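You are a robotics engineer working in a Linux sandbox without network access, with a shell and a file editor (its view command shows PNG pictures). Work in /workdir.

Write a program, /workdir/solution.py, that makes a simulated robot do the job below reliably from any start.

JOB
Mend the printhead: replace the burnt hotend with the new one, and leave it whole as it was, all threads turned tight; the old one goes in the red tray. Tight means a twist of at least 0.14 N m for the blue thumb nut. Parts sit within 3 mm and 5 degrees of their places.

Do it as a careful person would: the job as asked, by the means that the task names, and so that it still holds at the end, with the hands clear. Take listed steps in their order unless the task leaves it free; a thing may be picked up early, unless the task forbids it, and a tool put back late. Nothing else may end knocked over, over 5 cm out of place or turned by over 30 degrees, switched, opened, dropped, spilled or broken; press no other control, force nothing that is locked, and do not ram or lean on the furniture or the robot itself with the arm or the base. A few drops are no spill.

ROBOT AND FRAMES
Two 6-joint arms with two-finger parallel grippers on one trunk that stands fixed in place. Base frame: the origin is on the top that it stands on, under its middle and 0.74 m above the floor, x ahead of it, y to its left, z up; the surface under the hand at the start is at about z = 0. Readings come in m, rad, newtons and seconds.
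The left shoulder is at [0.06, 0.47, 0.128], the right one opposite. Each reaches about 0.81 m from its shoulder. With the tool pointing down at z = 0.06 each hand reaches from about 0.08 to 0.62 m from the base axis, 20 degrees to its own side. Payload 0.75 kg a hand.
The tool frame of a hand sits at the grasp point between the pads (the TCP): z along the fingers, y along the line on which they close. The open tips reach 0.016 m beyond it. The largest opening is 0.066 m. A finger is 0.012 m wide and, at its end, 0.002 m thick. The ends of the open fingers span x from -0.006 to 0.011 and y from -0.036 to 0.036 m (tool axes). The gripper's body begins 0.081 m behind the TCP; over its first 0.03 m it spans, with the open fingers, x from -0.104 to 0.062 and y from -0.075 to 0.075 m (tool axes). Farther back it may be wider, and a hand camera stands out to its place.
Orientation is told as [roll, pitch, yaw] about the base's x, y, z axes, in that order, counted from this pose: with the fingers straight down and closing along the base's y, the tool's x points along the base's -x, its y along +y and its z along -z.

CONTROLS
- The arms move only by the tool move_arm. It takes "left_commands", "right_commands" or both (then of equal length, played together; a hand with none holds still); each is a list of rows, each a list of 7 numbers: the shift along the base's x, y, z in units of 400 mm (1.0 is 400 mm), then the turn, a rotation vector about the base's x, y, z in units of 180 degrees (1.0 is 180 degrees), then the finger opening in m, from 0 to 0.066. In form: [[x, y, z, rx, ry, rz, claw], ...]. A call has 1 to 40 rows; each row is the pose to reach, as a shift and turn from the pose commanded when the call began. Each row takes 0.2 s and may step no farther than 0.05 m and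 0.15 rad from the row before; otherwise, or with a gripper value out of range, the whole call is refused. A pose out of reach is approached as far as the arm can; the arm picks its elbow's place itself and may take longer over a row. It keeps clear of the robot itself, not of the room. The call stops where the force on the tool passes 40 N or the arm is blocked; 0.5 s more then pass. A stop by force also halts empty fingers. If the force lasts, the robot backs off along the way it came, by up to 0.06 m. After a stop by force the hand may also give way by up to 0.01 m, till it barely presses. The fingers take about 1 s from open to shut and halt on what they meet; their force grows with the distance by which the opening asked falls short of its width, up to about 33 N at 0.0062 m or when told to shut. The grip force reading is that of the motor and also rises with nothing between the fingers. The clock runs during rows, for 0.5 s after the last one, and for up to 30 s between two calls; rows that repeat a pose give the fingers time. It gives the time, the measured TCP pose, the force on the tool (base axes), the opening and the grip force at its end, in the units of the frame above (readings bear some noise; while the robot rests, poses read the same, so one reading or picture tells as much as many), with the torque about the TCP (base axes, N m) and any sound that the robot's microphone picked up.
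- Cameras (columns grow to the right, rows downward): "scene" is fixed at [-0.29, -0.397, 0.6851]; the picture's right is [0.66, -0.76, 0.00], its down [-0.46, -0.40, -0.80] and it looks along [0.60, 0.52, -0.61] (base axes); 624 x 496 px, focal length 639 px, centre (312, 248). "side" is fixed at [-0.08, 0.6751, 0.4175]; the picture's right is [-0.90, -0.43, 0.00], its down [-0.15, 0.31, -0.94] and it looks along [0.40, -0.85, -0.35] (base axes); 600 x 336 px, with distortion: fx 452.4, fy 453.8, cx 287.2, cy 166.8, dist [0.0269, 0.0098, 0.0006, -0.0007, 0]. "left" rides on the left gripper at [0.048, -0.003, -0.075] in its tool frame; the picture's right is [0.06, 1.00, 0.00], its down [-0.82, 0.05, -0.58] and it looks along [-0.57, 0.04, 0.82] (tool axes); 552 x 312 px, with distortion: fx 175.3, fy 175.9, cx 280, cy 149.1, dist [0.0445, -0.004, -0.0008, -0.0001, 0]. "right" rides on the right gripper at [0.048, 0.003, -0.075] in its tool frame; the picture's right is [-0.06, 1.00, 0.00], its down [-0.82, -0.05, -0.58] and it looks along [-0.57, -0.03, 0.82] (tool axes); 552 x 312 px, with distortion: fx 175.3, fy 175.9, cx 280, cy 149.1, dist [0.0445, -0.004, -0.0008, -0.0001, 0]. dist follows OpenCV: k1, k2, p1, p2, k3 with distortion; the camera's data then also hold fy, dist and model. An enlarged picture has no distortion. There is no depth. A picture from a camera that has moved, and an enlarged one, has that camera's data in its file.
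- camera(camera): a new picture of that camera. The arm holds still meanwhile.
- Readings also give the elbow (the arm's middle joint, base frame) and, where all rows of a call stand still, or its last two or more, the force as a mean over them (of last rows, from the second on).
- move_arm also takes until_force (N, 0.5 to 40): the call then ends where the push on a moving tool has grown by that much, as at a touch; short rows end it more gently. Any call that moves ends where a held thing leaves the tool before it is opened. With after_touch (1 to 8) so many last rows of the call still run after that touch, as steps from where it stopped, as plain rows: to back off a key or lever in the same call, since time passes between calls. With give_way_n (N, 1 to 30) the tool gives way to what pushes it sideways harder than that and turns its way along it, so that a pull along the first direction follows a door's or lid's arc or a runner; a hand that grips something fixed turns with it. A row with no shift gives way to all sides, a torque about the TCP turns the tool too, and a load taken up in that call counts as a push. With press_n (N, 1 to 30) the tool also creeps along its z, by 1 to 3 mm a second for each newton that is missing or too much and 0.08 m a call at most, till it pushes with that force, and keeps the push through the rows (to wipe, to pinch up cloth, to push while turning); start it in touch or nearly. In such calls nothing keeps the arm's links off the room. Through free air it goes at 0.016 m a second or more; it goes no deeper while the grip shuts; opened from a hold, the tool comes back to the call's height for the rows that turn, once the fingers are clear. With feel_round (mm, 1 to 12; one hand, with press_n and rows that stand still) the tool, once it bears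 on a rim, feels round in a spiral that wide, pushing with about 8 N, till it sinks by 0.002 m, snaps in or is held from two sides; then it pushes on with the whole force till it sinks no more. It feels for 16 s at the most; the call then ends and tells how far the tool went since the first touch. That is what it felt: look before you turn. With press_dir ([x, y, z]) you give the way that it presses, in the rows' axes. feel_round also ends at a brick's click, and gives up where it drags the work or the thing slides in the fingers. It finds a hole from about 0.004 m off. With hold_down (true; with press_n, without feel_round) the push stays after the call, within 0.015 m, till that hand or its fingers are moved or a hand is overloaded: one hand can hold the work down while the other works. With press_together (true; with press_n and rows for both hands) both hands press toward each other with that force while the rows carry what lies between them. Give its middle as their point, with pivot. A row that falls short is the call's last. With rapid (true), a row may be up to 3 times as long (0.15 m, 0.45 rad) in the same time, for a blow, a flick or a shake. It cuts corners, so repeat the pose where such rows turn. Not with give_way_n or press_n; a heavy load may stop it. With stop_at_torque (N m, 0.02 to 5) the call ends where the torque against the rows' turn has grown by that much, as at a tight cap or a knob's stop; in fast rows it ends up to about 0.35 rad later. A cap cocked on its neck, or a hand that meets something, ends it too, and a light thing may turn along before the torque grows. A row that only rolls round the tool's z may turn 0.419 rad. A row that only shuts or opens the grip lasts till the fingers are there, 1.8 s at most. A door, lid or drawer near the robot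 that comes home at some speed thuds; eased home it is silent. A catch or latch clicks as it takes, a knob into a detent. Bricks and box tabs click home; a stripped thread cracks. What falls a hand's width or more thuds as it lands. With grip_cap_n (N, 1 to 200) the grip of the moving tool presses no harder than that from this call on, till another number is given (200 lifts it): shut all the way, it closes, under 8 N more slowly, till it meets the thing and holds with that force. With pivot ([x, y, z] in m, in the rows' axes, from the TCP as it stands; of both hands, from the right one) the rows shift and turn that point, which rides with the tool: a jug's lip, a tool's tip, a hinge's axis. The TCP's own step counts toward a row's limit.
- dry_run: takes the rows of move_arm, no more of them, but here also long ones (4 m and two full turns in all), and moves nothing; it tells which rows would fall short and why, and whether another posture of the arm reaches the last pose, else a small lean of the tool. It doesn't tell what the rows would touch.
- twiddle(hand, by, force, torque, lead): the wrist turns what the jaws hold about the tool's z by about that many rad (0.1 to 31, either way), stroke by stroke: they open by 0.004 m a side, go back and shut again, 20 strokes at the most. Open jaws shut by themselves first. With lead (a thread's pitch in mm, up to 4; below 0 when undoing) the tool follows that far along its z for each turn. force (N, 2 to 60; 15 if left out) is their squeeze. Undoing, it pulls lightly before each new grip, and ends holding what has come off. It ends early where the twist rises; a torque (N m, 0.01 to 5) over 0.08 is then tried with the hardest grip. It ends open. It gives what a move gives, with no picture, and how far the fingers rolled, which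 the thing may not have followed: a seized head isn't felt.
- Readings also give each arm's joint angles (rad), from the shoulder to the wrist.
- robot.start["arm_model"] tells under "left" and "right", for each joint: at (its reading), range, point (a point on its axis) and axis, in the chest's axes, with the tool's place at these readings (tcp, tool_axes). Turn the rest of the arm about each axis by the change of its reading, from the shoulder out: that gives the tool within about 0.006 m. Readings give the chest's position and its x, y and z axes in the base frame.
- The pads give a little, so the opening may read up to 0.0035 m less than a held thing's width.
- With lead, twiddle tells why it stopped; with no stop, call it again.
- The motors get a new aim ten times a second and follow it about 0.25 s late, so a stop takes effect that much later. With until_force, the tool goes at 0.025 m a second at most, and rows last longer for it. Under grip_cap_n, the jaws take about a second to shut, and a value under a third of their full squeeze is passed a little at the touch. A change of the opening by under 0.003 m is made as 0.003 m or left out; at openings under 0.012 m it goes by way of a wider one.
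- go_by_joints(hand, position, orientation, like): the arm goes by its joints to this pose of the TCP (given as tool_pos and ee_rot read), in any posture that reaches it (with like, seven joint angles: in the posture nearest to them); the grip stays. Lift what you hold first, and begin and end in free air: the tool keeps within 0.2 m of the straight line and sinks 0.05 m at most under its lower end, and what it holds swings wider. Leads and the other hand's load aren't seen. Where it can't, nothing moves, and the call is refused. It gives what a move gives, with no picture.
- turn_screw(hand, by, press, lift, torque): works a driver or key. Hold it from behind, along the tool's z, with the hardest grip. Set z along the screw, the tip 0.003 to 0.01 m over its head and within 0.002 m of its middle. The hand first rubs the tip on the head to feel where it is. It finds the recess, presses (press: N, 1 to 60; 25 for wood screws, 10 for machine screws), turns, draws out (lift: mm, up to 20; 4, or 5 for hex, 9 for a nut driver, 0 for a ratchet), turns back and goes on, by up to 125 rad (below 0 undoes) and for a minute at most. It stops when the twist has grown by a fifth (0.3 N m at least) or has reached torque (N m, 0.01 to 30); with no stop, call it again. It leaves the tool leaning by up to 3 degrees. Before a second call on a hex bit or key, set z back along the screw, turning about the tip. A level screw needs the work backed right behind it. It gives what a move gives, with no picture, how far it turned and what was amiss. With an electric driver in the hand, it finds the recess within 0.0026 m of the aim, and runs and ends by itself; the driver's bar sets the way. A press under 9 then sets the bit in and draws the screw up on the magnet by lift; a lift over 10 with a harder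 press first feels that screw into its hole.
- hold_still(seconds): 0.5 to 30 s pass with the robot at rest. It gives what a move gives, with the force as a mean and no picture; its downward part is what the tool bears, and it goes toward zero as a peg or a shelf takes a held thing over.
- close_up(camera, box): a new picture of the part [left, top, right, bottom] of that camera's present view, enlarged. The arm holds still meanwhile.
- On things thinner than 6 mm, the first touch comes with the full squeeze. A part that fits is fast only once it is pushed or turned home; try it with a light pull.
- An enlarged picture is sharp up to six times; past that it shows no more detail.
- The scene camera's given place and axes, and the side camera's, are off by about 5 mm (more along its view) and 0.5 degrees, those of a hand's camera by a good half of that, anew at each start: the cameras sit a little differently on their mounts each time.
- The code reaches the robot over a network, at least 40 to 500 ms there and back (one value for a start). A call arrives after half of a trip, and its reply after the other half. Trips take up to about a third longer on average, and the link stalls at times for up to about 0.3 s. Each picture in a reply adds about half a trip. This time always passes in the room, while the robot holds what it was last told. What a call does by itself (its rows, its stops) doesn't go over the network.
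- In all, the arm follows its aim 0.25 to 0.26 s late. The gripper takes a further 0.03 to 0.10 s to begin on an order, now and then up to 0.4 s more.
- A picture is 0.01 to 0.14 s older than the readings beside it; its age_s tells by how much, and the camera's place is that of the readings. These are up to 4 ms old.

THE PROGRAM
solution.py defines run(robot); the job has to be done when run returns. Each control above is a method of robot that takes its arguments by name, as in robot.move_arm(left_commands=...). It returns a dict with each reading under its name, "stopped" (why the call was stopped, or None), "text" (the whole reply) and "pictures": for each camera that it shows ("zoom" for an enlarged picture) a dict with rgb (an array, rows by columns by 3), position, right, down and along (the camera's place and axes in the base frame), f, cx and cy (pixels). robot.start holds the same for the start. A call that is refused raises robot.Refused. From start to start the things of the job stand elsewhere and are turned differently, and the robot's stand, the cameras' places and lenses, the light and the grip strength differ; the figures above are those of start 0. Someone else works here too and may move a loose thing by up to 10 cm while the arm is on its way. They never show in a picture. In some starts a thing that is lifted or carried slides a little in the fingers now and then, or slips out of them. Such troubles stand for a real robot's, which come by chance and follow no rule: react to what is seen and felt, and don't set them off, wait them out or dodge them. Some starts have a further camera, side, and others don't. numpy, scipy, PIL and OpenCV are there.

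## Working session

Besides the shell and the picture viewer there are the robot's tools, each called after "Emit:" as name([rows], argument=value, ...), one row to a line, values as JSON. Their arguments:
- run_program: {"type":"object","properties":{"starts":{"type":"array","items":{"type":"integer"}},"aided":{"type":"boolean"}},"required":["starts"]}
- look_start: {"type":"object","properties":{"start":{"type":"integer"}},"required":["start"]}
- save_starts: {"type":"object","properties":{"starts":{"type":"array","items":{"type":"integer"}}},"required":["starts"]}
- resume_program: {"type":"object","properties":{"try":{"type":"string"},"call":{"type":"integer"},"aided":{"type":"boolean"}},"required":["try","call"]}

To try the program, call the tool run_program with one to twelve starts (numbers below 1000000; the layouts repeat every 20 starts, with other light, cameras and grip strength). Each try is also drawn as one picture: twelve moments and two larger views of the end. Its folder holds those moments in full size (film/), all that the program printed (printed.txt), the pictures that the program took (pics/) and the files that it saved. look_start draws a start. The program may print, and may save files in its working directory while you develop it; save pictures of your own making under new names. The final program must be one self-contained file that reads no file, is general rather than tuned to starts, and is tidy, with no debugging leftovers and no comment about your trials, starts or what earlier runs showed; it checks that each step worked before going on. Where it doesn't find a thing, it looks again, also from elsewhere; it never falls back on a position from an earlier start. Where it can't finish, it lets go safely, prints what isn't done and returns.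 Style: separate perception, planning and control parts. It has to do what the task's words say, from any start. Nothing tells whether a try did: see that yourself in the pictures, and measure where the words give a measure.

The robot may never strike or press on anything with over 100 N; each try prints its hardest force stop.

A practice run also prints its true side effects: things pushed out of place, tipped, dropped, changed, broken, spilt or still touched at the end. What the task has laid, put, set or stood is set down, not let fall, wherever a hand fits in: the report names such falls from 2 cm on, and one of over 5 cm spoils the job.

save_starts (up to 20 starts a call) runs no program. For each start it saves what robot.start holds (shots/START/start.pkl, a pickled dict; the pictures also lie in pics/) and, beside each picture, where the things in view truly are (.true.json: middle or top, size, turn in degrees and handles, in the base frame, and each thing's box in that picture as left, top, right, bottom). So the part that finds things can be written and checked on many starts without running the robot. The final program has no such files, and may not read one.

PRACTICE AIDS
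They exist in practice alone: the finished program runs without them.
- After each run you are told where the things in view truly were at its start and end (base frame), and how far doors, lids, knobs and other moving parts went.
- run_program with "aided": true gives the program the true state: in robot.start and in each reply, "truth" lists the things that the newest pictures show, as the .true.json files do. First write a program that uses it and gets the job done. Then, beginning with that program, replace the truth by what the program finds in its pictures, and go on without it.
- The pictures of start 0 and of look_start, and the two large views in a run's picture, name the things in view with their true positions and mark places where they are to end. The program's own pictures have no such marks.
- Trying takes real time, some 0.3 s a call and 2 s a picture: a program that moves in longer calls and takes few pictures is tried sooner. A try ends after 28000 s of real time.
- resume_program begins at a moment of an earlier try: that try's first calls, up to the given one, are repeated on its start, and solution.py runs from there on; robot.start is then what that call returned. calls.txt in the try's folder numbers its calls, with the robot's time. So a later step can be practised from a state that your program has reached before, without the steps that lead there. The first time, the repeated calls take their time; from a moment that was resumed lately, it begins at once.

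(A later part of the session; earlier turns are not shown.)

```bash
cd /workdir; cat src/00* src/10* src/20* src/30*
```

```text
import functools
import itertools
from collections import namedtuple

import cv2
import numpy as np
from scipy.spatial import ConvexHull
from scipy.spatial.transform import Rotation

MM = 0.001
DEG = np.pi / 180
X, Y, Z = np.eye(3)


# ======================================================================================
# Geometry: poses are 4 x 4 matrices, lengths are metres
# ======================================================================================

def unit(v):
    return np.asarray(v, float) / np.linalg.norm(v)


def turn(vector):
    return Rotation.from_rotvec(np.array(vector, float)).as_matrix()


def turn_vector(rotation):
    return Rotation.from_matrix(np.array(rotation)).as_rotvec()


def angle_between(a, b):
    return float(np.arccos(np.clip(unit(a) @ unit(b), -1, 1)))


def swing(a, b):
    """The shortest rotation that takes direction a to direction b."""
    axis = np.cross(a, b)
    if np.linalg.norm(axis) < 1e-9:
        axis = np.cross(a, X if abs(unit(a)[0]) < 0.9 else Y)
    return turn(unit(axis) * angle_between(a, b))


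def pose(position=(0, 0, 0), rotation=np.eye(3)):
    result = np.eye(4)
    result[:3, :3], result[:3, 3] = rotation, position
    return result


def inverse(frame):
    return pose(-frame[:3, :3].T @ frame[:3, 3], frame[:3, :3].T)


def carry(frame, points):
    return np.asarray(points, float) @ frame[:3, :3].T + frame[:3, 3]


def shifted(frame, shift):
    return pose(frame[:3, 3] + shift, frame[:3, :3])


def nudged(frame, step):
    """The frame shifted by step[:3] and turned about its origin by step[3:] (base axes)."""
    return pose(frame[:3, 3] + step[:3], turn(step[3:]) @ frame[:3, :3])


def step_between(start, end):
    return np.r_[end[:3, 3] - start[:3, 3], turn_vector(end[:3, :3] @ start[:3, :3].T)]


def spun(frame, angle):
    """The frame turned about its own z."""
    return frame @ pose(rotation=turn(Z * angle))


def turned_about(frame, point, vector):
    return pose(point, turn(vector)) @ shifted(frame, -point)


def wrapped(angle):
    return (angle + np.pi) % (2 * np.pi) - np.pi


FINGERS_DOWN = np.diag([-1.0, 1.0, -1.0])


class Chain:
    """Kinematics of one arm, from the model that the robot gives."""

    MOVING = [0, 1, 3, 4, 5, 6]
    INWARD_SWING = 1.33

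    def __init__(self, start, side):
        model = start["arm_model"][side]
        chest = np.array(start["chest position"])
        self.rest = np.array(model["at"])[self.MOVING]
        self.limits = np.array(model["range"])[self.MOVING]
        self.limits[0, 1] = self.INWARD_SWING
        self.points = np.array(model["point"])[self.MOVING] + chest
        self.axes = np.array([unit(model["axis"][i]) for i in self.MOVING])
        axes = Rotation.from_matrix(np.array(model["tool_axes"]).T).as_matrix()
        self.tool = pose(np.array(model["tcp"]) + chest, axes)
        self.span = np.linalg.norm(self.points[[2, 4]] - self.points[[1, 2]], axis=1).sum()

    def lay_out(self, joints):
        """The tool's pose, and each joint's place and axis."""
        turns = Rotation.from_rotvec(self.axes * (joints - self.rest)[:, None]).as_matrix()
        link, points, axes = np.eye(4), [], []
        for rotation, point, axis in zip(turns, self.points, self.axes):
            points.append(carry(link, point))
            axes.append(link[:3, :3] @ axis)
            link = link @ pose(point - rotation @ point, rotation)
        return link @ self.tool, np.array(points), np.array(axes)

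    def forward(self, joints):
        return self.lay_out(joints)[0]

    def jacobian(self, joints):
        tool, points, axes = self.lay_out(joints)
        return tool, np.vstack([np.cross(axes, tool[:3, 3] - points).T, axes.T])

    def posture(self, target):
        """The joint angles for a pose with the elbow up and the wrist bent down, or None."""
        wrist = carry(target @ inverse(self.tool), self.points[4])
        if np.linalg.norm(wrist - self.points[1]) > self.span:
            return None
        now, then = (point - self.points[0] for point in (self.points[4], wrist))
        seed = self.rest.copy()
        seed[0] += wrapped(np.arctan2(then[1], then[0]) - np.arctan2(now[1], now[0])) * self.axes[0, 2]
        joints = self.solve(target, seed)
        if joints is not None:
            if wrapped(joints[4]) < 0:
                joints[3:] = joints[3] + np.pi, -joints[4], joints[5] + np.pi
            joints[3:] = wrapped(joints[3:])
        return joints

    def solve(self, target, seed):
        """The joint angles near seed that give the target pose, or None."""
        joints = np.array(seed, float)
        for _ in range(40):
            tool, jacobian = self.jacobian(joints)
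            error = step_between(tool, target)
            if np.abs(error).max() < 1e-6:
                return joints
            step = np.linalg.solve(jacobian.T @ jacobian + 1e-6 * np.eye(6), jacobian.T @ error)
            joints += step / max(1.0, np.abs(step).max() / 0.4)
        return None

    def margins(self, joints):
        return np.minimum(joints - self.limits[:, 0], self.limits[:, 1] - joints)

    def line(self, joints, target, stride=0.02):
        """Joint angles, one set a row, that lead the tool straight to the target, or None."""
        here = self.forward(joints)
        step = step_between(here, target)
        count = int(max(np.linalg.norm(step[:3]) / stride, np.linalg.norm(step[3:]) / 0.1)) + 1
        path = []
        for k in range(1, count + 1):
            joints = self.solve(nudged(here, step * k / count), joints)
            if joints is None or self.margins(joints).min() < -0.05:
                return None
            path.append(joints)
        return path

    def sweep(self, start, end):
        """Joint angles, one set a row, that change evenly from start to end."""
        tools = [self.forward(joints) for joints in np.linspace(start, end, 9)]
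        steps = np.array([step_between(a, b) for a, b in zip(tools, tools[1:])])
        pace = max(np.linalg.norm(steps[:, :3], axis=1).max() / 0.03, np.linalg.norm(steps[:, 3:], axis=1).max() / 0.11)
        return list(np.linspace(start, end, int(8 * pace) + 2)[1:])


# ======================================================================================
# Shapes: every thing is a few convex solids, each of one paint
# ======================================================================================

PAINTS = {
    "nothing": (128, 128, 128), "robot": (28, 27, 27), "table": (115, 120, 130),
    "board": (160, 148, 125), "grey": (100, 100, 105), "black": (45, 45, 48),
    "steel": (135, 135, 138), "burnt": (72, 53, 41), "orange": (185, 95, 42),
    "blue": (35, 70, 150), "red": (160, 40, 38), "bore": (14, 20, 40), "brass": (170, 130, 45),
}
PAINT = {name: index for index, name in enumerate(PAINTS)}
ROUGH = np.inf
FAR = 0.03
BOTH = (-1, 1)


class Solid:
    """The convex hull of some corners, true to the real thing within error (both in mm)."""

    def __init__(self, corners, paint, error=0.15):
        self.corners = np.array(corners, float) * MM
        self.paint, self.error = PAINT[paint], error * MM
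        hull = ConvexHull(self.corners)
        self.planes = hull.equations[np.unique(hull.equations.round(7), axis=0, return_index=True)[1]]
        self.middle = (self.corners.min(axis=0) + self.corners.max(axis=0)) / 2
        self.radius = np.linalg.norm(self.corners - self.middle, axis=1).max()
        face, corner = np.nonzero(hull.neighbors > np.arange(len(hull.neighbors))[:, None])
        normals = hull.equations[np.c_[face, hull.neighbors[face, corner]], :3]
        ends = np.c_[hull.simplices[face, (corner + 1) % 3], hull.simplices[face, (corner + 2) % 3]]
        flatness = (normals[:, 0] * normals[:, 1]).sum(axis=1)
        self.edges, self.edge_normals = ends[flatness < 0.99999], normals[flatness < 0.99999]

    def skin(self):
        """Points along the edges, the closer together the smaller the solid is."""
        spacing = max(2 * MM, self.radius / 10)
        points = np.concatenate([np.linspace(a, b, int(np.linalg.norm(b - a) / spacing) + 2)
                                 for a, b in self.corners[self.edges]])
        return points[np.unique((points / spacing).round(), axis=0, return_index=True)[1]]

    def entry(self, origin, rays):
        """How far each unit ray goes before it enters the solid (inf where it misses)."""
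        result = np.full(len(rays), np.inf)
        offset = self.middle - origin
        near = np.flatnonzero(offset @ offset - (rays @ offset) ** 2 < self.radius ** 2)
        slope = rays[near] @ self.planes[:, :3].T
        reach = -(self.planes[:, :3] @ origin + self.planes[:, 3]) / (slope + 1e-15)
        enter = np.where(slope < 0, reach, -np.inf).max(axis=1)
        leave = np.where(slope < 0, np.inf, reach).min(axis=1)
        hit = (enter < leave) & (enter > 0)
        result[near[hit]] = enter[hit]
        return result

    def distance(self, points):
        """A lower bound on how near the points come, below zero inside and FAR at most."""
        near = points[((points - self.middle) ** 2).sum(axis=1) < (self.radius + FAR) ** 2]
        return (near @ self.planes[:, :3].T + self.planes[:, 3]).max(axis=1).min(initial=FAR)


def block(xs, ys, zs, paint, bevel=0.0, **error):
    corners = np.array(list(itertools.product(xs, ys, zs)), float)
    if bevel:
        inward = np.sign(corners.mean(axis=0) - corners) * bevel
        corners = np.concatenate([corners + inward * (1 - axis) for axis in (X, Y, Z)])
    return Solid(corners, paint, **error)


def drum(profile, paint, at=(0, 0), sides=36, **error):
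    """A solid of revolution about z from (radius, height) pairs."""
    angles = np.arange(sides) * 2 * np.pi / sides
    return Solid([(at[0] + radius * np.cos(a), at[1] + radius * np.sin(a), height)
                  for radius, height in profile for a in angles], paint, **error)


def rod(radius, zs, paint, at=(0, 0), sides=36, **error):
    return drum([(radius, z) for z in zs], paint, at, sides, **error)


def basin(half_x, half_y, corner, floor, height, taper, paint):
    """A floor and four walls with rounded upright edges, narrower by taper at the foot."""
    rim = [np.array([sx * (half_x - corner + corner * np.cos(a)), sy * (half_y - corner + corner * np.sin(a))])
           for sx in BOTH for sy in BOTH for a in np.linspace(0, np.pi / 2, 5)]
    walls = [[point for point in rim if s * point[k] > half - corner / 3]
             for k, half in enumerate((half_x, half_y)) for s in BOTH]
    foot = 1 - taper / np.array([half_x, half_y])
    return [Solid([*((*point * foot, 0) for point in outline), *((*point, top) for point in outline)], paint, 0.8)
            for outline, top in ((rim, floor), *((wall, height) for wall in walls))]


class Body:
    """A shape at its believed pose."""

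    def __init__(self, name, solids, frame):
        self.name, self.solids, self.pose = name, solids, np.array(frame)
        self.radius = max(np.linalg.norm(solid.middle) + solid.radius for solid in solids)

    def at(self, frame):
        return Body(self.name, self.solids, frame)

    @property
    def position(self):
        return self.pose[:3, 3].copy()

    @property
    def axis(self):
        return self.pose[:3, 2].copy()

    @property
    def skin(self):
        return carry(self.pose, np.concatenate([solid.skin for solid in self.solids]))

    @property
    def bottom(self):
        return min(carry(self.pose, solid.corners)[:, 2].min() for solid in self.solids)

    def entry(self, origin, rays):
        """Range and paint of what each ray meets first on this body."""
        local_origin, local_rays = carry(inverse(self.pose), origin), rays @ self.pose[:3, :3]
        ranges = np.array([solid.entry(local_origin, local_rays) for solid in self.solids])
        first = ranges.argmin(axis=0)
        return ranges.min(axis=0), np.array([solid.paint for solid in self.solids])[first]

    def distance(self, points):
        local = carry(inverse(self.pose), points)
        local = local[(local ** 2).sum(axis=1) < (self.radius + FAR) ** 2]
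        return min(solid.distance(local) for solid in self.solids) if len(local) else FAR


def gap(bodies, others):
    """How near two sets of bodies come to each other, FAR at most."""
    pairs = [(a, b) for a in bodies for b in others
             if np.linalg.norm(a.position - b.position) < a.radius + b.radius + FAR]
    return min((b.distance(a.skin) for pair in pairs for a, b in (pair, pair[::-1])), default=FAR)


def slack(shift_mm, turn_deg, rise_mm=None, tilt_deg=None):
    """Uncertainty of a pose; height and tilt may be known better or worse than the rest."""
    rise_mm = shift_mm if rise_mm is None else rise_mm
    tilt_deg = turn_deg if tilt_deg is None else tilt_deg
    return np.r_[np.array([shift_mm, shift_mm, rise_mm]) * MM,
                 np.array([tilt_deg, tilt_deg, turn_deg]) * DEG]


def cast(bodies, origin, rays):
    """Range, paint and body number of what each ray meets first."""
    ranges, paints = map(np.array, zip(*(body.entry(origin, rays) for body in bodies)))
    owner = ranges.argmin(axis=0)
    nearest = ranges.min(axis=0)
    paint = np.where(np.isinf(nearest), PAINT["nothing"], paints[owner, np.arange(len(rays))])
    return nearest, paint, np.where(np.isinf(nearest), -1, owner)


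# ======================================================================================
# The things of the job, in mm. The stand's frame is on the board under its middle, with y
# along its length; the board uses the same frame. Loose parts have theirs in their middle,
# with z up as they are built in and y along the line on which the fingers take them.
# ======================================================================================

BOARD_THICKNESS = 12 * MM
BOARD_X, BOARD_Y = (-95, 125), (-300, 300)
STUD_SPAN = 38
TRAY_FLOOR = 4 * MM
TRAY_INSIDE = np.array([36, 51, 22]) * MM

TABLE = [block((-500, 700), (-900, 900), (-40, -12), "table", error=ROUGH)]
BOARD = [block(BOARD_X, BOARD_Y, (-12, 0), "board", bevel=1.5),
         block((-34, -26), (160, 230), (0, 4), "grey", error=ROUGH),
         *(rod(15, (0, 25.7), "grey", (-30, y)) for y in (160, 230)),
         *(block((sx * x, sx * 51.5), (sy * y, sy * 71.5), (0, 4.5), "orange")
           for sx in BOTH for sy in BOTH for x, y in ((45.5, 49.5), (29.5, 65.5)))]
LEAFLET_ROOM = [Solid([(x, y, z) for z in (-12, 270) for x in (139 + 0.35 * z, 400) for y in (low, low + 200)],
                      "robot", ROUGH) for low in range(-400, 400, 200)]
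STAND = [block((-45, 45), (-65, 65), (0, 14), "black", bevel=1.0),
         block((-27, 27), (-55, 55), (50, 60), "black", bevel=0.5),
         rod(18.5, (60, 60.2), "steel"),
         *(block((-16, 16), (s * 36, s * 52), (14, 50), "steel") for s in BOTH),
         *(rod(7, (60, 80), "steel", (0, s * STUD_SPAN), 6) for s in BOTH),
         *(rod(2.5, (80, 97), "steel", (0, s * STUD_SPAN), 12) for s in BOTH),
         *(rod(2.7, (60, 61.7), "steel", (sx * 20, sy * 48), 16) for sx in BOTH for sy in BOTH)]


def hotend_shape(paint, block_paint, nozzle_paint):
    return [drum([(0.5, -30.5), (3.3, -27.5), (3.3, -24.5)], nozzle_paint, sides=12, error=ROUGH),
            rod(7.9, (-24.5, -13), block_paint),
            rod(2, (-13, -8), "steel", sides=12, error=ROUGH),
            rod(10.9, (-8, 17.5), paint),
            drum([(5.9, 17.5), (5.9, 28.4), (4.6, 29.5)], paint),
            rod(3, (29.5, 30.5), "black", sides=12, error=ROUGH)]


# Where the parts belong, in the stand's frame.
HOTEND_SEAT = pose((0, 0, 62.5 * MM))
COVER_SEAT = pose((0, 0, 75.5 * MM), turn(Z * 90 * DEG))
NUT_SEATS = [pose((0, s * STUD_SPAN * MM, 96.5 * MM)) for s in BOTH]
HOTEND_SEATS = [HOTEND_SEAT]

# Where on its axis the fingers take a part, how wide it is there and how far along them it sits.
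Grip = namedtuple("Grip", "height width depth")
NUT_GRIP = Grip(2 * MM, 20 * MM, 12 * MM)
COVER_GRIP = Grip(2 * MM, 54 * MM, 8 * MM)
HOTEND_GRIPS = [Grip(10 * MM, 22 * MM, 10 * MM), Grip(-19.5 * MM, 16 * MM, 11 * MM)]

# paint: what a thing is spotted by. rests: the ways it can lie, the handiest first. spins: how
# many turns about z leave it as it is. entries: the heights over its seat at which it meets
# the printhead. squeeze: the force to hold it with.
Kind = namedtuple("Kind", "solids paint rests spins seats entries grips squeeze", defaults=[None] * 4)
UPRIGHT, LYING, UPSIDE_DOWN = (turn(Y * angle * DEG) for angle in (0, 90, 180))
ROUND = 24

TRAY = Kind(basin(45, 60, 8.3, 4, 23, 2, "red"), "red", [UPRIGHT], 2)
NUT = Kind([drum([(9.95, -2.5), (10.25, -1.5), (10.25, 4.9), (9.95, 5.9), (9.4, 6.5)], "blue", error=0.3),
            rod(6.5, (-6.5, -2.5), "blue"),
            *(rod(3, (s * 6.5, s * 6.55), "bore", sides=20, error=0.25) for s in BOTH)],
           "blue", [UPRIGHT, LYING, UPSIDE_DOWN], ROUND, NUT_SEATS, [7 * MM], [NUT_GRIP], 20)
COVER = Kind([block((-STUD_SPAN, STUD_SPAN), (-9, 9), (4.5, 14.3), "orange"),
              block((-16, 16), (-21, 21), (4.5, 14.3), "orange"),
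              *(rod(10, (4.5, 14.3), "orange", (s * STUD_SPAN, 0)) for s in BOTH),
              *(block((-16, 16), (s * 19, s * 21), (-14.5, 14.3), "orange") for s in BOTH),
              *(block((-14, 14), (s * 21, s * 27), (-14, 13.9), "black") for s in BOTH)],
             "orange", [UPRIGHT, UPSIDE_DOWN], 2, [COVER_SEAT], [17 * MM], [COVER_GRIP], 25)
NEW_HOTEND, BURNT_HOTEND = (Kind(hotend_shape(*paints), paints[0], [LYING], ROUND, HOTEND_SEATS,
                                 [23 * MM, 6 * MM], HOTEND_GRIPS, 30)
                            for paints in (("red", "steel", "brass"), ("burnt", "black", "black")))


class Part(Body):
    """A loose thing."""

    def __init__(self, name, kind, frame):
        super().__init__(name, kind.solids, frame)
        self.kind = kind

    def resting(self, rotation, ground):
        """Its pose when it lies, turned so, on a point of some surface."""
        return pose(ground - Z * self.at(pose(rotation=rotation)).bottom, rotation)

    def stands_round(self, frame):
        """Whether, at that pose, a turn about the upright leaves it as it is."""
        return self.kind.spins == ROUND and abs(frame[2, 2]) > 0.95

    def lies_round(self, frame):
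        return self.kind.spins == ROUND and not self.stands_round(frame)

    def alike(self, frame):
        """The poses in which it fills the same room as at frame and has its y level."""
        if self.lies_round(frame):
            level = spun(frame, np.arctan2(frame[2, 1], frame[2, 0]))
            return [level, spun(level, np.pi)]
        return [spun(frame, 2 * np.pi * k / self.kind.spins) for k in range(self.kind.spins)]


def hold_at(grip, pitch):
    """A part's pose in the tool's frame when the fingers come at that angle to its axis."""
    return pose((PAD_MIDDLE, 0, grip.depth)) @ inverse(pose(Z * grip.height, FINGERS_DOWN @ turn(Y * pitch)))


def squared(hold):
    """A part's pose in the tool's frame, turned as two flat pads turn it."""
    height = (PADS - hold[:3, 3]) @ hold[:3, 2]
    axis = unit(hold[:3, 2] * [1, 0, 1])
    return pose(carry(hold, Z * height) - axis * height, np.c_[np.cross(Y, axis), Y, axis])


# The robot's own shape. Fingers and gripper are in the tool's frame.
FINGERTIP = 16 * MM
PAD_MIDDLE = 2.7 * MM
PADS = X * PAD_MIDDLE + Z * 10 * MM
FULL_OPENING = 0.066


@functools.lru_cache(maxsize=256)
def finger_shape(*openings):
    """The room that both fingers take at all the openings: the tapering ends exactly, the rest roughly."""
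    tip, middle = ((-1.5, 8.55), (-0.1, 1.55), 16), ((-18.2, 17.35), (4.55, 22.6), -30)
    knuckle, root = ((-28, 27), (4.5, 26), -48), ((-28, 27), (4.5, 28), -82)
    return [Solid([(x, s * (opening / 2 / MM + y), z) for xs, ys, z in sections
                   for x in xs for y in ys for opening in openings], "robot", error)
            for s in BOTH for sections, error in (((tip, middle), 0.15), ((middle, knuckle, root), ROUGH))]


GRIPPER = [block((-36, 36), (-75, 75), (-108, -81), "robot", error=ROUGH),
           block((-32, 32), (-32, 32), (-225, -108), "robot", error=ROUGH),
           block((30, 63), (-10, 10), (-92, -64), "robot", error=ROUGH),
           block((-118, -30), (-23, 23), (-146, -102), "robot", error=ROUGH)]
ARM_LINK = [rod(38, (-20, 320), "robot", sides=12, error=ROUGH)]
TRUNK = [rod(48, (0, 36), "robot", sides=16, error=ROUGH),
         rod(44, (36, 115), "robot", sides=16, error=ROUGH),
         *(Solid([(24 * np.cos(a) - 0.34 * (z - 115), 22 * np.sin(a), z)
                  for a in np.arange(12) * np.pi / 6 for z in (low, low + 150)], "robot", ROUGH)
           for low in range(115, 900, 150))]cat: 'src/00*': No such file or directory
```

```bash
cd /workdir; cat src/40*
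```

```text
# ======================================================================================
# Perception, part 1: pictures, and fitting shapes to the edges in them
# ======================================================================================

def tones(rgb):
    """Two colour ratios and the brightness, as logarithms: their steps ignore the light."""
    level = np.log(np.asarray(rgb, np.float32) + 12)
    return np.stack([level[..., 0] - level[..., 1], level[..., 2] - level[..., 1],
                     0.5 * level.mean(axis=-1)], axis=-1)


PAINT_TONES = tones(list(PAINTS.values()))


class Picture:
    """A picture without lens distortion, and the place that was read for its camera."""

    def __init__(self, data):
        self.focal = np.array([data["f"], data.get("fy", data["f"])], float)
        self.centre = np.array([data["cx"], data["cy"]], float) - 0.5
        self.rgb = np.ascontiguousarray(data["rgb"])
        if "dist" in data:
            matrix = np.r_[np.c_[np.diag(self.focal), self.centre], [[0, 0, 1]]]
            maps = cv2.initUndistortRectifyMap(matrix, np.array(data["dist"], float), None, matrix,
                                               self.rgb.shape[1::-1], cv2.CV_32FC1)
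            self.rgb = cv2.remap(self.rgb, *maps, cv2.INTER_LINEAR, borderMode=cv2.BORDER_REPLICATE)
        self.size = np.array(self.rgb.shape[1::-1])
        axes = np.array([data["right"], data["down"], data["along"]]).T
        self.read_pose = pose(data["position"], Rotation.from_matrix(axes).as_matrix())
        self.smooth = cv2.GaussianBlur(self.rgb.astype(np.float32), (0, 0), 0.7)

    def project(self, camera, points):
        local = carry(inverse(camera), points)
        depth = np.maximum(local[..., 2:], 1e-4)
        return local[..., :2] / depth * self.focal + self.centre, depth[..., 0]

    def rays(self, camera, pixels):
        flat = (np.asarray(pixels, float) - self.centre) / self.focal
        local = np.concatenate([flat, np.ones_like(flat[..., :1])], axis=-1)
        return local / np.linalg.norm(local, axis=-1, keepdims=True) @ camera[:3, :3].T

    def shows(self, pixels, margin=0.0):
        return np.all((pixels >= margin) & (pixels <= self.size - 1 - margin), axis=-1)

    def sample(self, pixels):
        pixels = pixels.astype(np.float32)
        return cv2.remap(self.smooth, pixels[..., 0], pixels[..., 1], cv2.INTER_LINEAR,
                         borderMode=cv2.BORDER_REPLICATE)


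class View:
    """Pictures from one place of a camera; the blinds are bodies that only hide things from it."""

    def __init__(self, name, pictures, camera, blinds=()):
        self.name, self.pictures, self.pose, self.blinds = name, pictures, np.array(camera), list(blinds)

    @property
    def position(self):
        return self.pose[:3, 3].copy()


class Outline:
    """Points on the bodies' visible edges in one picture, and where the picture has them."""

    SPACING = 6.0
    CHOICES = 3

    def __init__(self, view, picture, bodies, others=()):
        self.view, self.picture, self.bodies = view, picture, bodies
        found = [self._along_edges(body, number, solid) for number, body in enumerate(bodies)
                 for solid in body.solids if solid.error < ROUGH]
        self.local, self.owner, self.paint, self.error, self.pixels, self.normals = map(np.concatenate, zip(*found))
        self._keep_visible([*bodies, *others, *view.blinds])

    def __len__(self):
        return len(self.owner)

    def _along_edges(self, body, number, solid):
        camera = self.view.pose
        eye = carry(inverse(body.pose), self.view.position)
        ends = solid.corners[solid.edges]
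        facing = np.einsum("efk,ek->ef", solid.edge_normals, eye - ends[:, 0]) > 0
        ends = ends[facing[:, 0] != facing[:, 1]]
        _, depth = self.picture.project(camera, carry(body.pose, ends))
        lengths = np.linalg.norm(ends[:, 1] - ends[:, 0], axis=1)
        counts = np.minimum(lengths * self.picture.focal[0] / np.maximum(depth.mean(axis=1), 0.05)
                            / self.SPACING, 300)
        total = np.r_[0, np.cumsum(counts)]
        marks = np.arange(0.5, total[-1])
        edge = np.searchsorted(total, marks) - 1
        span = ends[edge, 1] - ends[edge, 0]
        local = ends[edge, 0] + span * ((marks - total[edge]) / counts[edge])[:, None]
        pixels, depth = self.picture.project(camera, carry(body.pose, local))
        ahead, _ = self.picture.project(camera, carry(body.pose, local + 1e-3 * span))
        normals = (ahead - pixels)[:, ::-1] * [1, -1]
        normals /= np.linalg.norm(normals, axis=1, keepdims=True) + 1e-12
        keep = self.picture.shows(pixels, 4) & (depth > 0.02)
        labels = (np.full(keep.sum(), value) for value in (number, solid.paint, solid.error))
        return local[keep], *labels, pixels[keep], normals[keep]

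    def _keep_visible(self, scene):
        """Keeps the points that nothing hides and that part two paints of some contrast."""
        eye = self.view.position
        offsets = np.array([0, -0.5, 0.5, -2.0, 2.0])[:, None, None] * self.normals
        rays = self.picture.rays(self.view.pose, (self.pixels + offsets).reshape(-1, 2))
        ranges, paints, _ = (values.reshape(5, -1) for values in cast(scene, eye, rays))
        self.ranges = np.linalg.norm(self.points() - eye, axis=1)
        self.sides = paints[1:3].T
        contrast = np.linalg.norm(PAINT_TONES[paints[2]] - PAINT_TONES[paints[1]], axis=1)
        by_robot = (paints == PAINT["robot"]).any(axis=0) & (self.paint != PAINT["robot"])
        keep = ((ranges[0] > self.ranges - 0.3 * MM) & (contrast > 0.2) & ~by_robot
                & (paints[1] == paints[3]) & (paints[2] == paints[4])
                & (paints[1:3] == self.paint).any(axis=0) & (paints != PAINT["nothing"]).all(axis=0))
        for name in ("local", "owner", "paint", "error", "pixels", "normals", "sides", "ranges"):
            setattr(self, name, getattr(self, name)[keep])

    def points(self):
        frames = np.array([body.pose for body in self.bodies])[self.owner]
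        return np.einsum("nij,nj->ni", frames[:, :3, :3], self.local) + frames[:, :3, 3]

    def belongs_to(self, bodies):
        return np.array([body in bodies for body in self.bodies])[self.owner]

    def _rate(self, before, after):
        """From -1 to 1: how well the tones on both sides of each point fit its two paints."""
        wanted = PAINT_TONES[self.sides][:, None]
        change = wanted[:, :, 1] - wanted[:, :, 0]
        size = np.linalg.norm(change, axis=-1)
        along = ((after - before) * change).sum(axis=-1) / size
        across = np.sqrt(np.maximum(((after - before) ** 2).sum(axis=-1) - along ** 2, 0))
        off_colour = sum(np.maximum(np.linalg.norm((side - wanted[:, :, k])[..., :2], axis=-1) - 0.25
                                    - 0.4 * np.linalg.norm(wanted[:, :, k, :2], axis=-1), 0)
                         for k, side in enumerate((before, after)))
        return np.tanh(1.5 * (along - 0.5 * across) / size - 2 * off_colour)

    def rate_turns(self, turns):
        """How well the outline fits if the camera is in truth turned by each of the turns."""
        camera = self.view.pose
        local = np.einsum("ni,kij->nkj", self.picture.rays(camera, self.pixels), turns @ camera[:3, :3])
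        pixels = local[..., :2] / local[..., 2:] * self.picture.focal + self.picture.centre
        before, after = (tones(self.picture.sample(pixels + k * self.normals[:, None])) for k in (-2.5, 2.5))
        return (np.maximum(self._rate(before, after), 0) * self.picture.shows(pixels, 3)).sum(axis=0)

    def scan(self, reach):
        """Rates each offset across each edge by how well its colours fit the two paints."""
        self.offsets = np.arange(-reach, reach + 1)
        steps = np.arange(-reach - 2, reach + 3)[None, :, None]
        line = self.pixels[:, None] + steps * self.normals[:, None]
        tangent = self.normals[:, None, ::-1] * [1, -1]
        colours = sum(self.picture.sample(line + k * tangent) for k in (-1.2, 0, 1.2)) / 3
        seen = tones(colours)
        before, after = (seen[:, :-4] + seen[:, 1:-3]) / 2, (seen[:, 3:-1] + seen[:, 4:]) / 2
        self.rating = self._rate(before, after)
        self.rating[~self.picture.shows(line[:, 2:-2], 1)] = 0
        self.slope = np.linalg.norm(colours[:, 3:-1] - colours[:, 1:-3], axis=-1)

    def pick_candidates(self):
        """The few best edges on each scan line, to a fraction of a pixel."""
        left, here, right = self.slope[:, :-2], self.slope[:, 1:-1], self.slope[:, 2:]
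        peak = (here > left) & (here >= right) & (self.rating[:, 1:-1] > 0.3)
        merit = np.where(peak, self.rating[:, 1:-1], 0)
        exact = self.offsets[1:-1] + 0.5 * (right - left) / np.maximum(2 * here - left - right, 1e-6)
        best = np.argsort(-merit, axis=1)[:, :self.CHOICES]
        self.merit = np.take_along_axis(merit, best, axis=1)
        self.found = np.where(self.merit > 0, np.take_along_axis(exact, best, axis=1), 1e4)

    def noise(self):
        """The misfit in pixels that a good match has, from picture and shape together."""
        return np.hypot(0.5, self.error * self.picture.focal[0] / self.ranges)

    def misfit(self, tolerance=0.0):
        """Each point's distance from its likeliest edge, and the weight that this deserves."""
        pixels, _ = self.picture.project(self.view.pose, self.points())
        gaps = self.found - ((pixels - self.pixels) * self.normals).sum(axis=1)[:, None]
        width = np.maximum(tolerance, 1.5 * self.noise())[:, None]
        trust = self.merit / (1 + (gaps / width) ** 2) ** 2
        rows, choice = np.arange(len(gaps)), trust.argmax(axis=1)
        return gaps[rows, choice], trust[rows, choice]

    def effect(self, pivot):
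        """How fast each point crosses its edge in the picture as it shifts, or turns about pivot."""
        points = self.points()
        local = carry(inverse(self.view.pose), points)
        flat = self.normals * self.picture.focal / local[:, 2:]
        depthwise = -(flat * local[:, :2]).sum(axis=1) / local[:, 2]
        gradient = np.c_[flat, depthwise] @ self.view.pose[:3, :3].T
        return np.c_[gradient, np.cross(points - pivot, gradient)]


class Fit:
    """Moves views and bodies until the bodies' edges lie on those in the pictures.

    free tells what may move, and by how much; riders tells which bodies move along with it.
    """

    REDUNDANCY = 6.0

    def __init__(self, views, bodies, free, riders=()):
        self.views, self.bodies, self.free, self.riders = views, list(bodies), free, dict(riders)
        self.travel, self.outlines = {}, []

    def run(self, reaches):
        """reaches: how far from the expected edges to search in each round, in metres."""
        for reach in reaches:
            self._trace(reach)
            for share in (0.6, 0.4, 0.25, 0.15, 0.1):
                self._improve(share)
        return self

    def search(self, view, spread):
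        """Turns a camera to where its first picture fits best, for a start far off."""
        riders = self.riders.get(view, [])
        outline = Outline(view, view.pictures[0], [body for body in self.bodies if body not in riders], riders)
        if len(outline):
            grid = list(itertools.product(np.linspace(-spread, spread, 15), repeat=3))
            turns = Rotation.from_rotvec(grid).as_matrix()
            ratings = np.concatenate([outline.rate_turns(part) for part in np.array_split(turns, 8)])
            self._move(view, np.r_[0, 0, 0, grid[ratings.argmax()]])
        return self

    def _trace(self, reach):
        self.outlines = list(filter(len, (Outline(view, picture, self.bodies)
                                          for view in self.views for picture in view.pictures)))
        for outline in self.outlines:
            pixels = reach * outline.picture.focal[0] / np.median(outline.ranges)
            outline.scan(int(np.clip(pixels, 3, 80)))
            outline.pick_candidates()

    def _improve(self, share):
        """One robust Gauss-Newton step."""
        limits = np.concatenate(list(self.free.values()))
        normal = np.diag(1 / np.maximum(limits, 1e-8) ** 2)
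        pull = -normal @ np.concatenate([self.travel.setdefault(thing, np.zeros(6)) for thing in self.free])
        for outline in self.outlines:
            gaps, trust = outline.misfit(share * outline.offsets[-1])
            rows = np.zeros((len(gaps), len(limits)))
            for k, thing in enumerate(self.free):
                moved = outline.belongs_to([thing, *self.riders.get(thing, ())]) * 1.0 - (thing is outline.view)
                if moved.any():
                    rows[:, 6 * k:6 * k + 6] = outline.effect(thing.position) * moved[:, None]
            weight = trust / outline.noise() ** 2 / self.REDUNDANCY
            normal += rows.T @ (rows * weight[:, None])
            pull += rows.T @ (weight * gaps)
        for thing, step in zip(self.free, np.linalg.solve(normal, pull).reshape(-1, 6)):
            self.travel[thing] += step
            self._move(thing, step)

    def _move(self, thing, step):
        motion = nudged(pose(thing.position), step) @ pose(-thing.position)
        for moved in {thing, *self.riders.get(thing, ())}:
            moved.pose = motion @ moved.pose

    def support(self, bodies, view=None):
        """How many of these bodies' edge points lie on a real edge, and how many there are."""
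        good = total = 0
        for outline in self.outlines:
            if view in (None, outline.view):
                mine = outline.belongs_to(bodies)
                good += np.sum(mine & (np.abs(outline.misfit()[0]) < 2.5 * outline.noise()))
                total += mine.sum()
        return int(good), int(total)

    def confirms(self, bodies, share):
        good, total = self.support(bodies)
        return good >= max(12, share * total)


class Match(namedtuple("Match", "good total pose")):
    """A fitted pose, with how many of its edge points lie on real edges."""

    @property
    def merit(self):
        return self.good - 0.33 * self.total

    @property
    def holds(self):
        return self.merit > 0 and self.good >= 12


class Evidence:
    """For each pixel, how much better each paint explains it than a known scene does."""

    STRIDE = 2
    SPREAD = np.array([0.16, 0.16, 0.28])

    def __init__(self, view, scene):
        self.view, self.picture = view, view.pictures[0]
        colours = self.picture.smooth[::self.STRIDE, ::self.STRIDE]
        self.pixels = np.indices(colours.shape[:2])[::-1].transpose(1, 2, 0) * self.STRIDE
        rays = self.picture.rays(view.pose, self.pixels.reshape(-1, 2))
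        self.ranges, paints, _ = (values.reshape(colours.shape[:2])
                                  for values in cast([*scene, *view.blinds], view.position, rays))
        board = colours[paints == PAINT["board"]]
        if len(board) > 200:
            colours = colours * (PAINTS["board"] / np.median(board, axis=0))
        offsets = (tones(colours) - PAINT_TONES[:, None, None]) / (self.SPREAD * self._leeway())
        self.match = np.exp(-0.5 * (offsets ** 2).sum(axis=-1))
        known = np.take_along_axis(self.match, paints[None], axis=0)
        self.gain = (self.match - np.maximum(known, 0.25)) * ~np.isin(paints, (PAINT["robot"], PAINT["nothing"]))

    @staticmethod
    def _leeway():
        """Strong colours vary more with the light than greys do."""
        strength = np.linalg.norm(PAINT_TONES[:, :2], axis=1)
        return (1 + strength[:, None] * [1, 1, 0.3])[:, None, None]

    def patches(self, paint, most):
        """The rays to the largest unexplained patches of a paint."""
        mask = cv2.morphologyEx((self.gain[PAINT[paint]] > 0.1).astype(np.uint8), cv2.MORPH_CLOSE, np.ones((2, 2)))
        _, _, stats, middles = cv2.connectedComponentsWithStats(mask)
        areas = stats[1:, cv2.CC_STAT_AREA]
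        largest = [k for k in np.argsort(-areas)[:most] if areas[k] >= 5]
        return self.picture.rays(self.view.pose, middles[1:][largest] * self.STRIDE)

    def rate(self, bodies, middle, radius, shifts):
        """For each shift, the area (m^2) that bodies would explain within radius of middle."""
        eye, across = self.view.position, np.linspace(-radius, radius, 25)
        axes = swing(Z, middle - eye)[:, :2]
        rays = middle - eye + np.array(list(itertools.product(across, across))) @ axes.T
        rays /= np.linalg.norm(rays, axis=1, keepdims=True)
        ranges, paints, owners = cast(bodies, eye, rays)
        hit = owners >= 0
        pixels, _ = self.picture.project(self.view.pose, eye + rays[hit] * ranges[hit, None] + shifts[:, None])
        column, row = np.moveaxis(np.clip(pixels, 0, self.picture.size - 1).astype(int) // self.STRIDE, -1, 0)
        visible = self.picture.shows(pixels) & (ranges[hit] < self.ranges[row, column] + 5 * MM)
        return (self.gain[paints[hit], row, column] * visible).sum(axis=1) * (across[1] - across[0]) ** 2
```

```bash
cd /workdir; cat src/50*
```

```text
# ======================================================================================
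# Perception, part 2: what is believed about the bench, and looks that renew it
# ======================================================================================

class Trouble(Exception):
    """Something is not as it was expected."""


IN_BRACKETS = slack(0.5, 0.5, 0, 0)
RESTING = slack(3, 6, 0, 0)
LEANING = slack(3, 6, 1.5, 5)
BUILT_IN = slack(0.7, 1, 2, 0.7)
IN_HAND = slack(1.5, 4)
FIXED_CAMERA = slack(0.4, 0.04)


def lattice(reach, step):
    """Level shifts on a square grid."""
    across = np.arange(-reach, reach + step / 2, step)
    return np.array([(x, y, 0) for x in across for y in across])


class Bench:
    """The bodies in the room, starting from the printhead whole on its board."""

    def __init__(self, frame):
        self.table = Body("table", TABLE, frame)
        self.board = Body("board", BOARD, frame)
        self.stand = Body("printhead", STAND, frame)
        self.leaflet = Body("leaflet", LEAFLET_ROOM, frame)
        self.trunk = Body("trunk", TRUNK, pose())
        self.cover = Part("fan cover", COVER, frame @ COVER_SEAT)
        self.burnt = Part("burnt hotend", BURNT_HOTEND, frame @ HOTEND_SEAT)
        self.nuts = [Part("thumb nut", NUT, frame @ seat) for seat in NUT_SEATS]
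        self.tray = Part("tray", TRAY, frame)
        self.new = Part("new hotend", NEW_HOTEND, frame)
        self.parts = [self.tray, self.cover, self.new, self.burnt, *self.nuts]
        self.built_in = [self.burnt, self.cover, *self.nuts]
        self.loose = []

    @property
    def kit(self):
        return [self.table, self.board, self.stand, *self.built_in]

    @property
    def bodies(self):
        return [self.trunk, self.leaflet, *self.kit, *self.loose]

    def remove(self, part):
        self.built_in, self.loose = ([other for other in group if other is not part]
                                     for group in (self.built_in, self.loose))

    def seats(self, part):
        """The places in the printhead that are meant for a part and that no other part takes."""
        seats = [self.stand.pose @ seat for seat in part.kind.seats]
        rivals = [other for other in self.built_in if other is not part and other.kind.seats is part.kind.seats]
        return [seat for seat in seats if all(np.linalg.norm(rival.position - seat[:3, 3]) > 0.02 for rival in rivals)]

    def rise(self, part):
        """How far a part is above its seat."""
        return part.position[2] - (self.stand.pose @ part.kind.seats[0])[2, 3]

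    def in_tray(self, part):
        inside = np.abs(carry(inverse(self.tray.pose), part.position)) < TRAY_INSIDE
        return part in self.loose and self.tray in self.loose and inside.all()

    def height_under(self, points):
        above = np.r_[points[:, :2].mean(axis=0), 100.0]
        rays = (points - above) / np.linalg.norm(points - above, axis=1, keepdims=True)
        return above[2] + rays[:, 2] * cast([*self.kit, *self.loose], above, rays)[0]

    def grounds(self, eye, ray, lift):
        """The points of surfaces over which a ray passes at the height lift."""
        heights = np.arange(0, 0.12, 2 * MM)
        points = eye + ray * ((heights + lift - eye[2]) / ray[2])[:, None]
        points[:, 2] = self.height_under(points)
        return points[np.abs(points[:, 2] - heights) < 1.01 * MM]


class Eyes:
    """The cameras. Each look corrects the bench, and the belief in where the hand is."""

    def __init__(self, robot, hands):
        self.robot, self.hands = robot, hands
        self.lenses = {name: Picture(data) for name, data in robot.start["pictures"].items()}
        self.scene_camera = self.lenses["scene"].read_pose
        self.bench = None

    def shoot(self, view):
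        view.pictures.append(Picture(self.robot.camera(camera=view.name)["pictures"][view.name]))
        return view

    def enlarge(self, view, point, radius):
        """Adds a close-up of the ball of that radius round the point."""
        lens = self.lenses[view.name]
        middle, depth = lens.project(view.pose, point)
        height = np.clip(lens.focal[1] * radius / depth, lens.size[1] / 12, lens.size[1] / 2 - 1)
        half = height * lens.size / lens.size[1]
        middle = np.clip(middle, half, lens.size - half)
        box = [int(value) for value in np.r_[middle - half, middle + half]]
        view.pictures.append(Picture(self.robot.close_up(camera=view.name, box=box)["pictures"]["zoom"]))
        return view

    def scene_view(self):
        blinds = [body for hand in self.hands for body in (*hand.shape(), *hand.load)]
        return View("scene", [], self.scene_camera, blinds)

    def hand_view(self, hand):
        return View(hand.side, [], hand.tool @ hand.mount, [*hand.partner.shape(), hand.shape()[0]])

    def survey(self):
        """Finds the printhead on its board, and thereby where the scene camera truly is."""
        view = self.shoot(self.scene_view())
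        for frame in self._guess_benches(view):
            bench = Bench(frame)
            seen = View("scene", view.pictures[:1], view.pose, [*view.blinds, bench.trunk])
            fit = Fit([seen], bench.kit, {seen: slack(5, 0.6), bench.board: slack(20, 8, 0, 0)},
                      {bench.board: [*bench.kit, bench.leaflet]}).run([0.02, 0.012, 0.006, 0.003])
            if fit.confirms([bench.board], share=0.4):
                self.enlarge(seen, bench.cover.position - Z * 0.03, 0.08)
                fit.free[bench.stand], fit.riders[bench.stand] = IN_BRACKETS, bench.built_in
                if fit.run([0.004, 0.002]).confirms([bench.stand], share=0.45):
                    self.bench, self.scene_camera = bench, seen.pose
                    return bench
        raise Trouble("the printhead is not in sight")

    @staticmethod
    def _guess_benches(view):
        """Likely frames of the stand under each orange patch, the best first."""
        evidence = Evidence(view, [Body("table", TABLE, pose(Z * BOARD_THICKNESS)), Body("trunk", TRUNK, pose())])
        shifts, guesses = lattice(0.02, 0.004), []
        for ray in evidence.patches("orange", 5):
            top = view.position + ray * (BOARD_THICKNESS + COVER_SEAT[2, 3] + 0.01 - view.position[2]) / ray[2]
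            for yaw in np.arange(0, 360, 10) * DEG:
                bench = Bench(pose((*top[:2], BOARD_THICKNESS), turn(Z * yaw)))
                ratings = (evidence.rate(bench.kit[1:], top - Z * 0.04, 0.08, shifts)
                           + 0.2 * evidence.rate(bench.kit, top - Z * 0.04, 0.25, shifts))
                guesses.append((ratings.max(), shifted(bench.board.pose, shifts[ratings.argmax()])))
        return [frame for _, frame in sorted(guesses, key=lambda guess: -guess[0])[:8]]

    def _match(self, part, guesses, leeway, views, scene, reaches=(0.004, 0.002, 0.001)):
        """Fits the part alone, from each guess, to views whose places are known; tells the best."""
        others = [body for body in scene if body is not part]
        views = [View(view.name, view.pictures, view.pose, [*view.blinds, *others]) for view in views]
        matches = []
        for guess in guesses:
            body = part.at(guess)
            fit = Fit(views, [body], {body: leeway}).run(reaches)
            matches.append(Match(*fit.support([body]), body.pose))
        return max(matches, key=lambda match: match.merit)

    def still_there(self, part):
        """False if the scene camera should see a part where it is believed, and does not."""
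        view = self.enlarge(self.scene_view(), part.position, part.radius)
        leeway = BUILT_IN if part in self.bench.built_in else RESTING
        match = self._match(part, [part.pose], leeway, [view], self.bench.bodies, (0.005, 0.002))
        if match.holds:
            part.pose = match.pose
        return match.holds or match.total < 20

    def find_seated(self, part):
        """Seeks a part at its seats and above them, and if so puts it among the built-in ones."""
        for seat in self.bench.seats(part):
            view = self.enlarge(self.scene_view(), seat[:3, 3], part.radius + 0.01)
            guesses = [shifted(seat, Z * rise * MM) for rise in (0, 4, 8)]
            match = self._match(part, guesses, BUILT_IN, [view], self.bench.bodies)
            if match.holds:
                part.pose = match.pose
                self.bench.built_in.append(part)
                return True
        return False

    def find(self, part, view):
        """Seeks a part all over a view's first picture and puts it among the loose ones."""
        evidence = Evidence(view, self.bench.bodies)
        groups = [self._guess_poses(part, evidence, ray) for ray in evidence.patches(part.kind.paint, 4)]
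        for guesses in sorted(filter(None, groups), key=lambda group: -group[0][0]):
            frames = [frame for _, frame in guesses]
            close = self.enlarge(View(view.name, [], view.pose, view.blinds), frames[0][:3, 3], 1.5 * part.radius)
            match = self._match(part, frames, RESTING, [close], self.bench.bodies, (0.008, 0.004, 0.002))
            if match.holds:
                part.pose = match.pose
                self.bench.loose.append(part)
                return True
        return False

    def _guess_poses(self, part, evidence, ray):
        """The likeliest poses of a part that shows in this ray, with their ratings."""
        shifts, guesses = lattice(0.8 * part.radius, 0.08 * part.radius), []
        for rest in part.kind.rests:
            lift = part.resting(rest, np.zeros(3))[2, 3]
            yaws = [0] if part.kind.spins == ROUND and rest is not LYING else np.arange(0, 360, 15) * DEG
            found = []
            for ground, yaw in itertools.product(self.bench.grounds(evidence.view.position, ray, lift), yaws):
                frame = pose(ground + Z * lift, turn(Z * yaw) @ rest)
                ratings = evidence.rate([part.at(frame)], frame[:3, 3], part.radius, shifts)
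                found.append((ratings.max(), shifted(frame, shifts[ratings.argmax()])))
            guesses += sorted(found, key=lambda guess: -guess[0])[:3]
        return sorted((guess for guess in guesses if guess[0] > 0), key=lambda guess: -guess[0])

    def calibrate(self, hand):
        """Finds where the camera sits on the hand, from its picture of the fingertips."""
        view = self.enlarge(self.hand_view(hand), carry(hand.tool, Z * FINGERTIP / 2), 0.026)
        fingers = view.blinds.pop()
        ground = Body("ground", [block((-900, 900), (-900, 900), (100, 110), "board", error=ROUGH)], hand.tool)
        fit = Fit([view], [fingers, ground], {view: slack(3, 0.3)}).run([0.008, 0.004, 0.002, 0.001])
        if not fit.confirms([fingers], share=0.6):
            raise Trouble("the hand's camera does not show its fingertips")
        hand.mount, hand.calibrated = inverse(hand.tool) @ view.pose, True

    def look(self, hand, part=None, leeway=IN_HAND):
        """Measures where the hand is, and a part that may be off by the leeway.

        Raises Trouble if the bench or the part does not show where it was believed.
        """
        bench, near, far = self.bench, self.shoot(self.hand_view(hand)), self.scene_view()
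        fingers = near.blinds.pop()
        far.blinds = [*hand.partner.shape(), *hand.shape()[1:]]
        before = {body: body.pose for body in (*bench.bodies, fingers, *hand.load)}
        shift, tilt = hand.doubt()
        fit = Fit([near], before, {near: slack(shift, tilt)}, {near: [fingers, *hand.load], bench.stand: bench.built_in})
        if part in bench.loose:
            fit.free[part] = leeway
        if tilt > 1.2:
            fit.search(near, tilt * 2.3 * DEG).run([0.012])
        fit.run([0.006])
        if part:
            self.enlarge(near, part.position, part.radius + 0.012)
            fit.views.append(self.enlarge(far, part.position, 0.05))
            if part is hand.held:
                part.pose = self._match(part, self._slides(hand, part), leeway, fit.views, before).pose
            fit.free.update({far: FIXED_CAMERA, bench.stand: IN_BRACKETS, part: leeway})
        fit.run([0.004, 0.002, 0.001])
        good, total = fit.support([bench.board, bench.stand], near)
        if good < 0.35 * total - 10:
            for body, frame in before.items():
                body.pose = frame
            hand.seen_at = None
            raise Trouble("the bench does not look as expected")
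        seen = part is None or Match(*fit.support([part]), part.pose).holds
        hand.correct(near.pose @ inverse(hand.mount), part is hand.held and seen)
        if not seen:
            part.pose = before[part]
            raise Trouble(f"the {part.name} is not where it was expected")

    @staticmethod
    def _slides(hand, part):
        """Where a held part may be if it slid down between the pads."""
        closing = hand.tool[:3, 1]
        return [shifted(part.pose, unit(closing * closing[2] - Z) * depth * MM) for depth in (0, 5, 10)]
```

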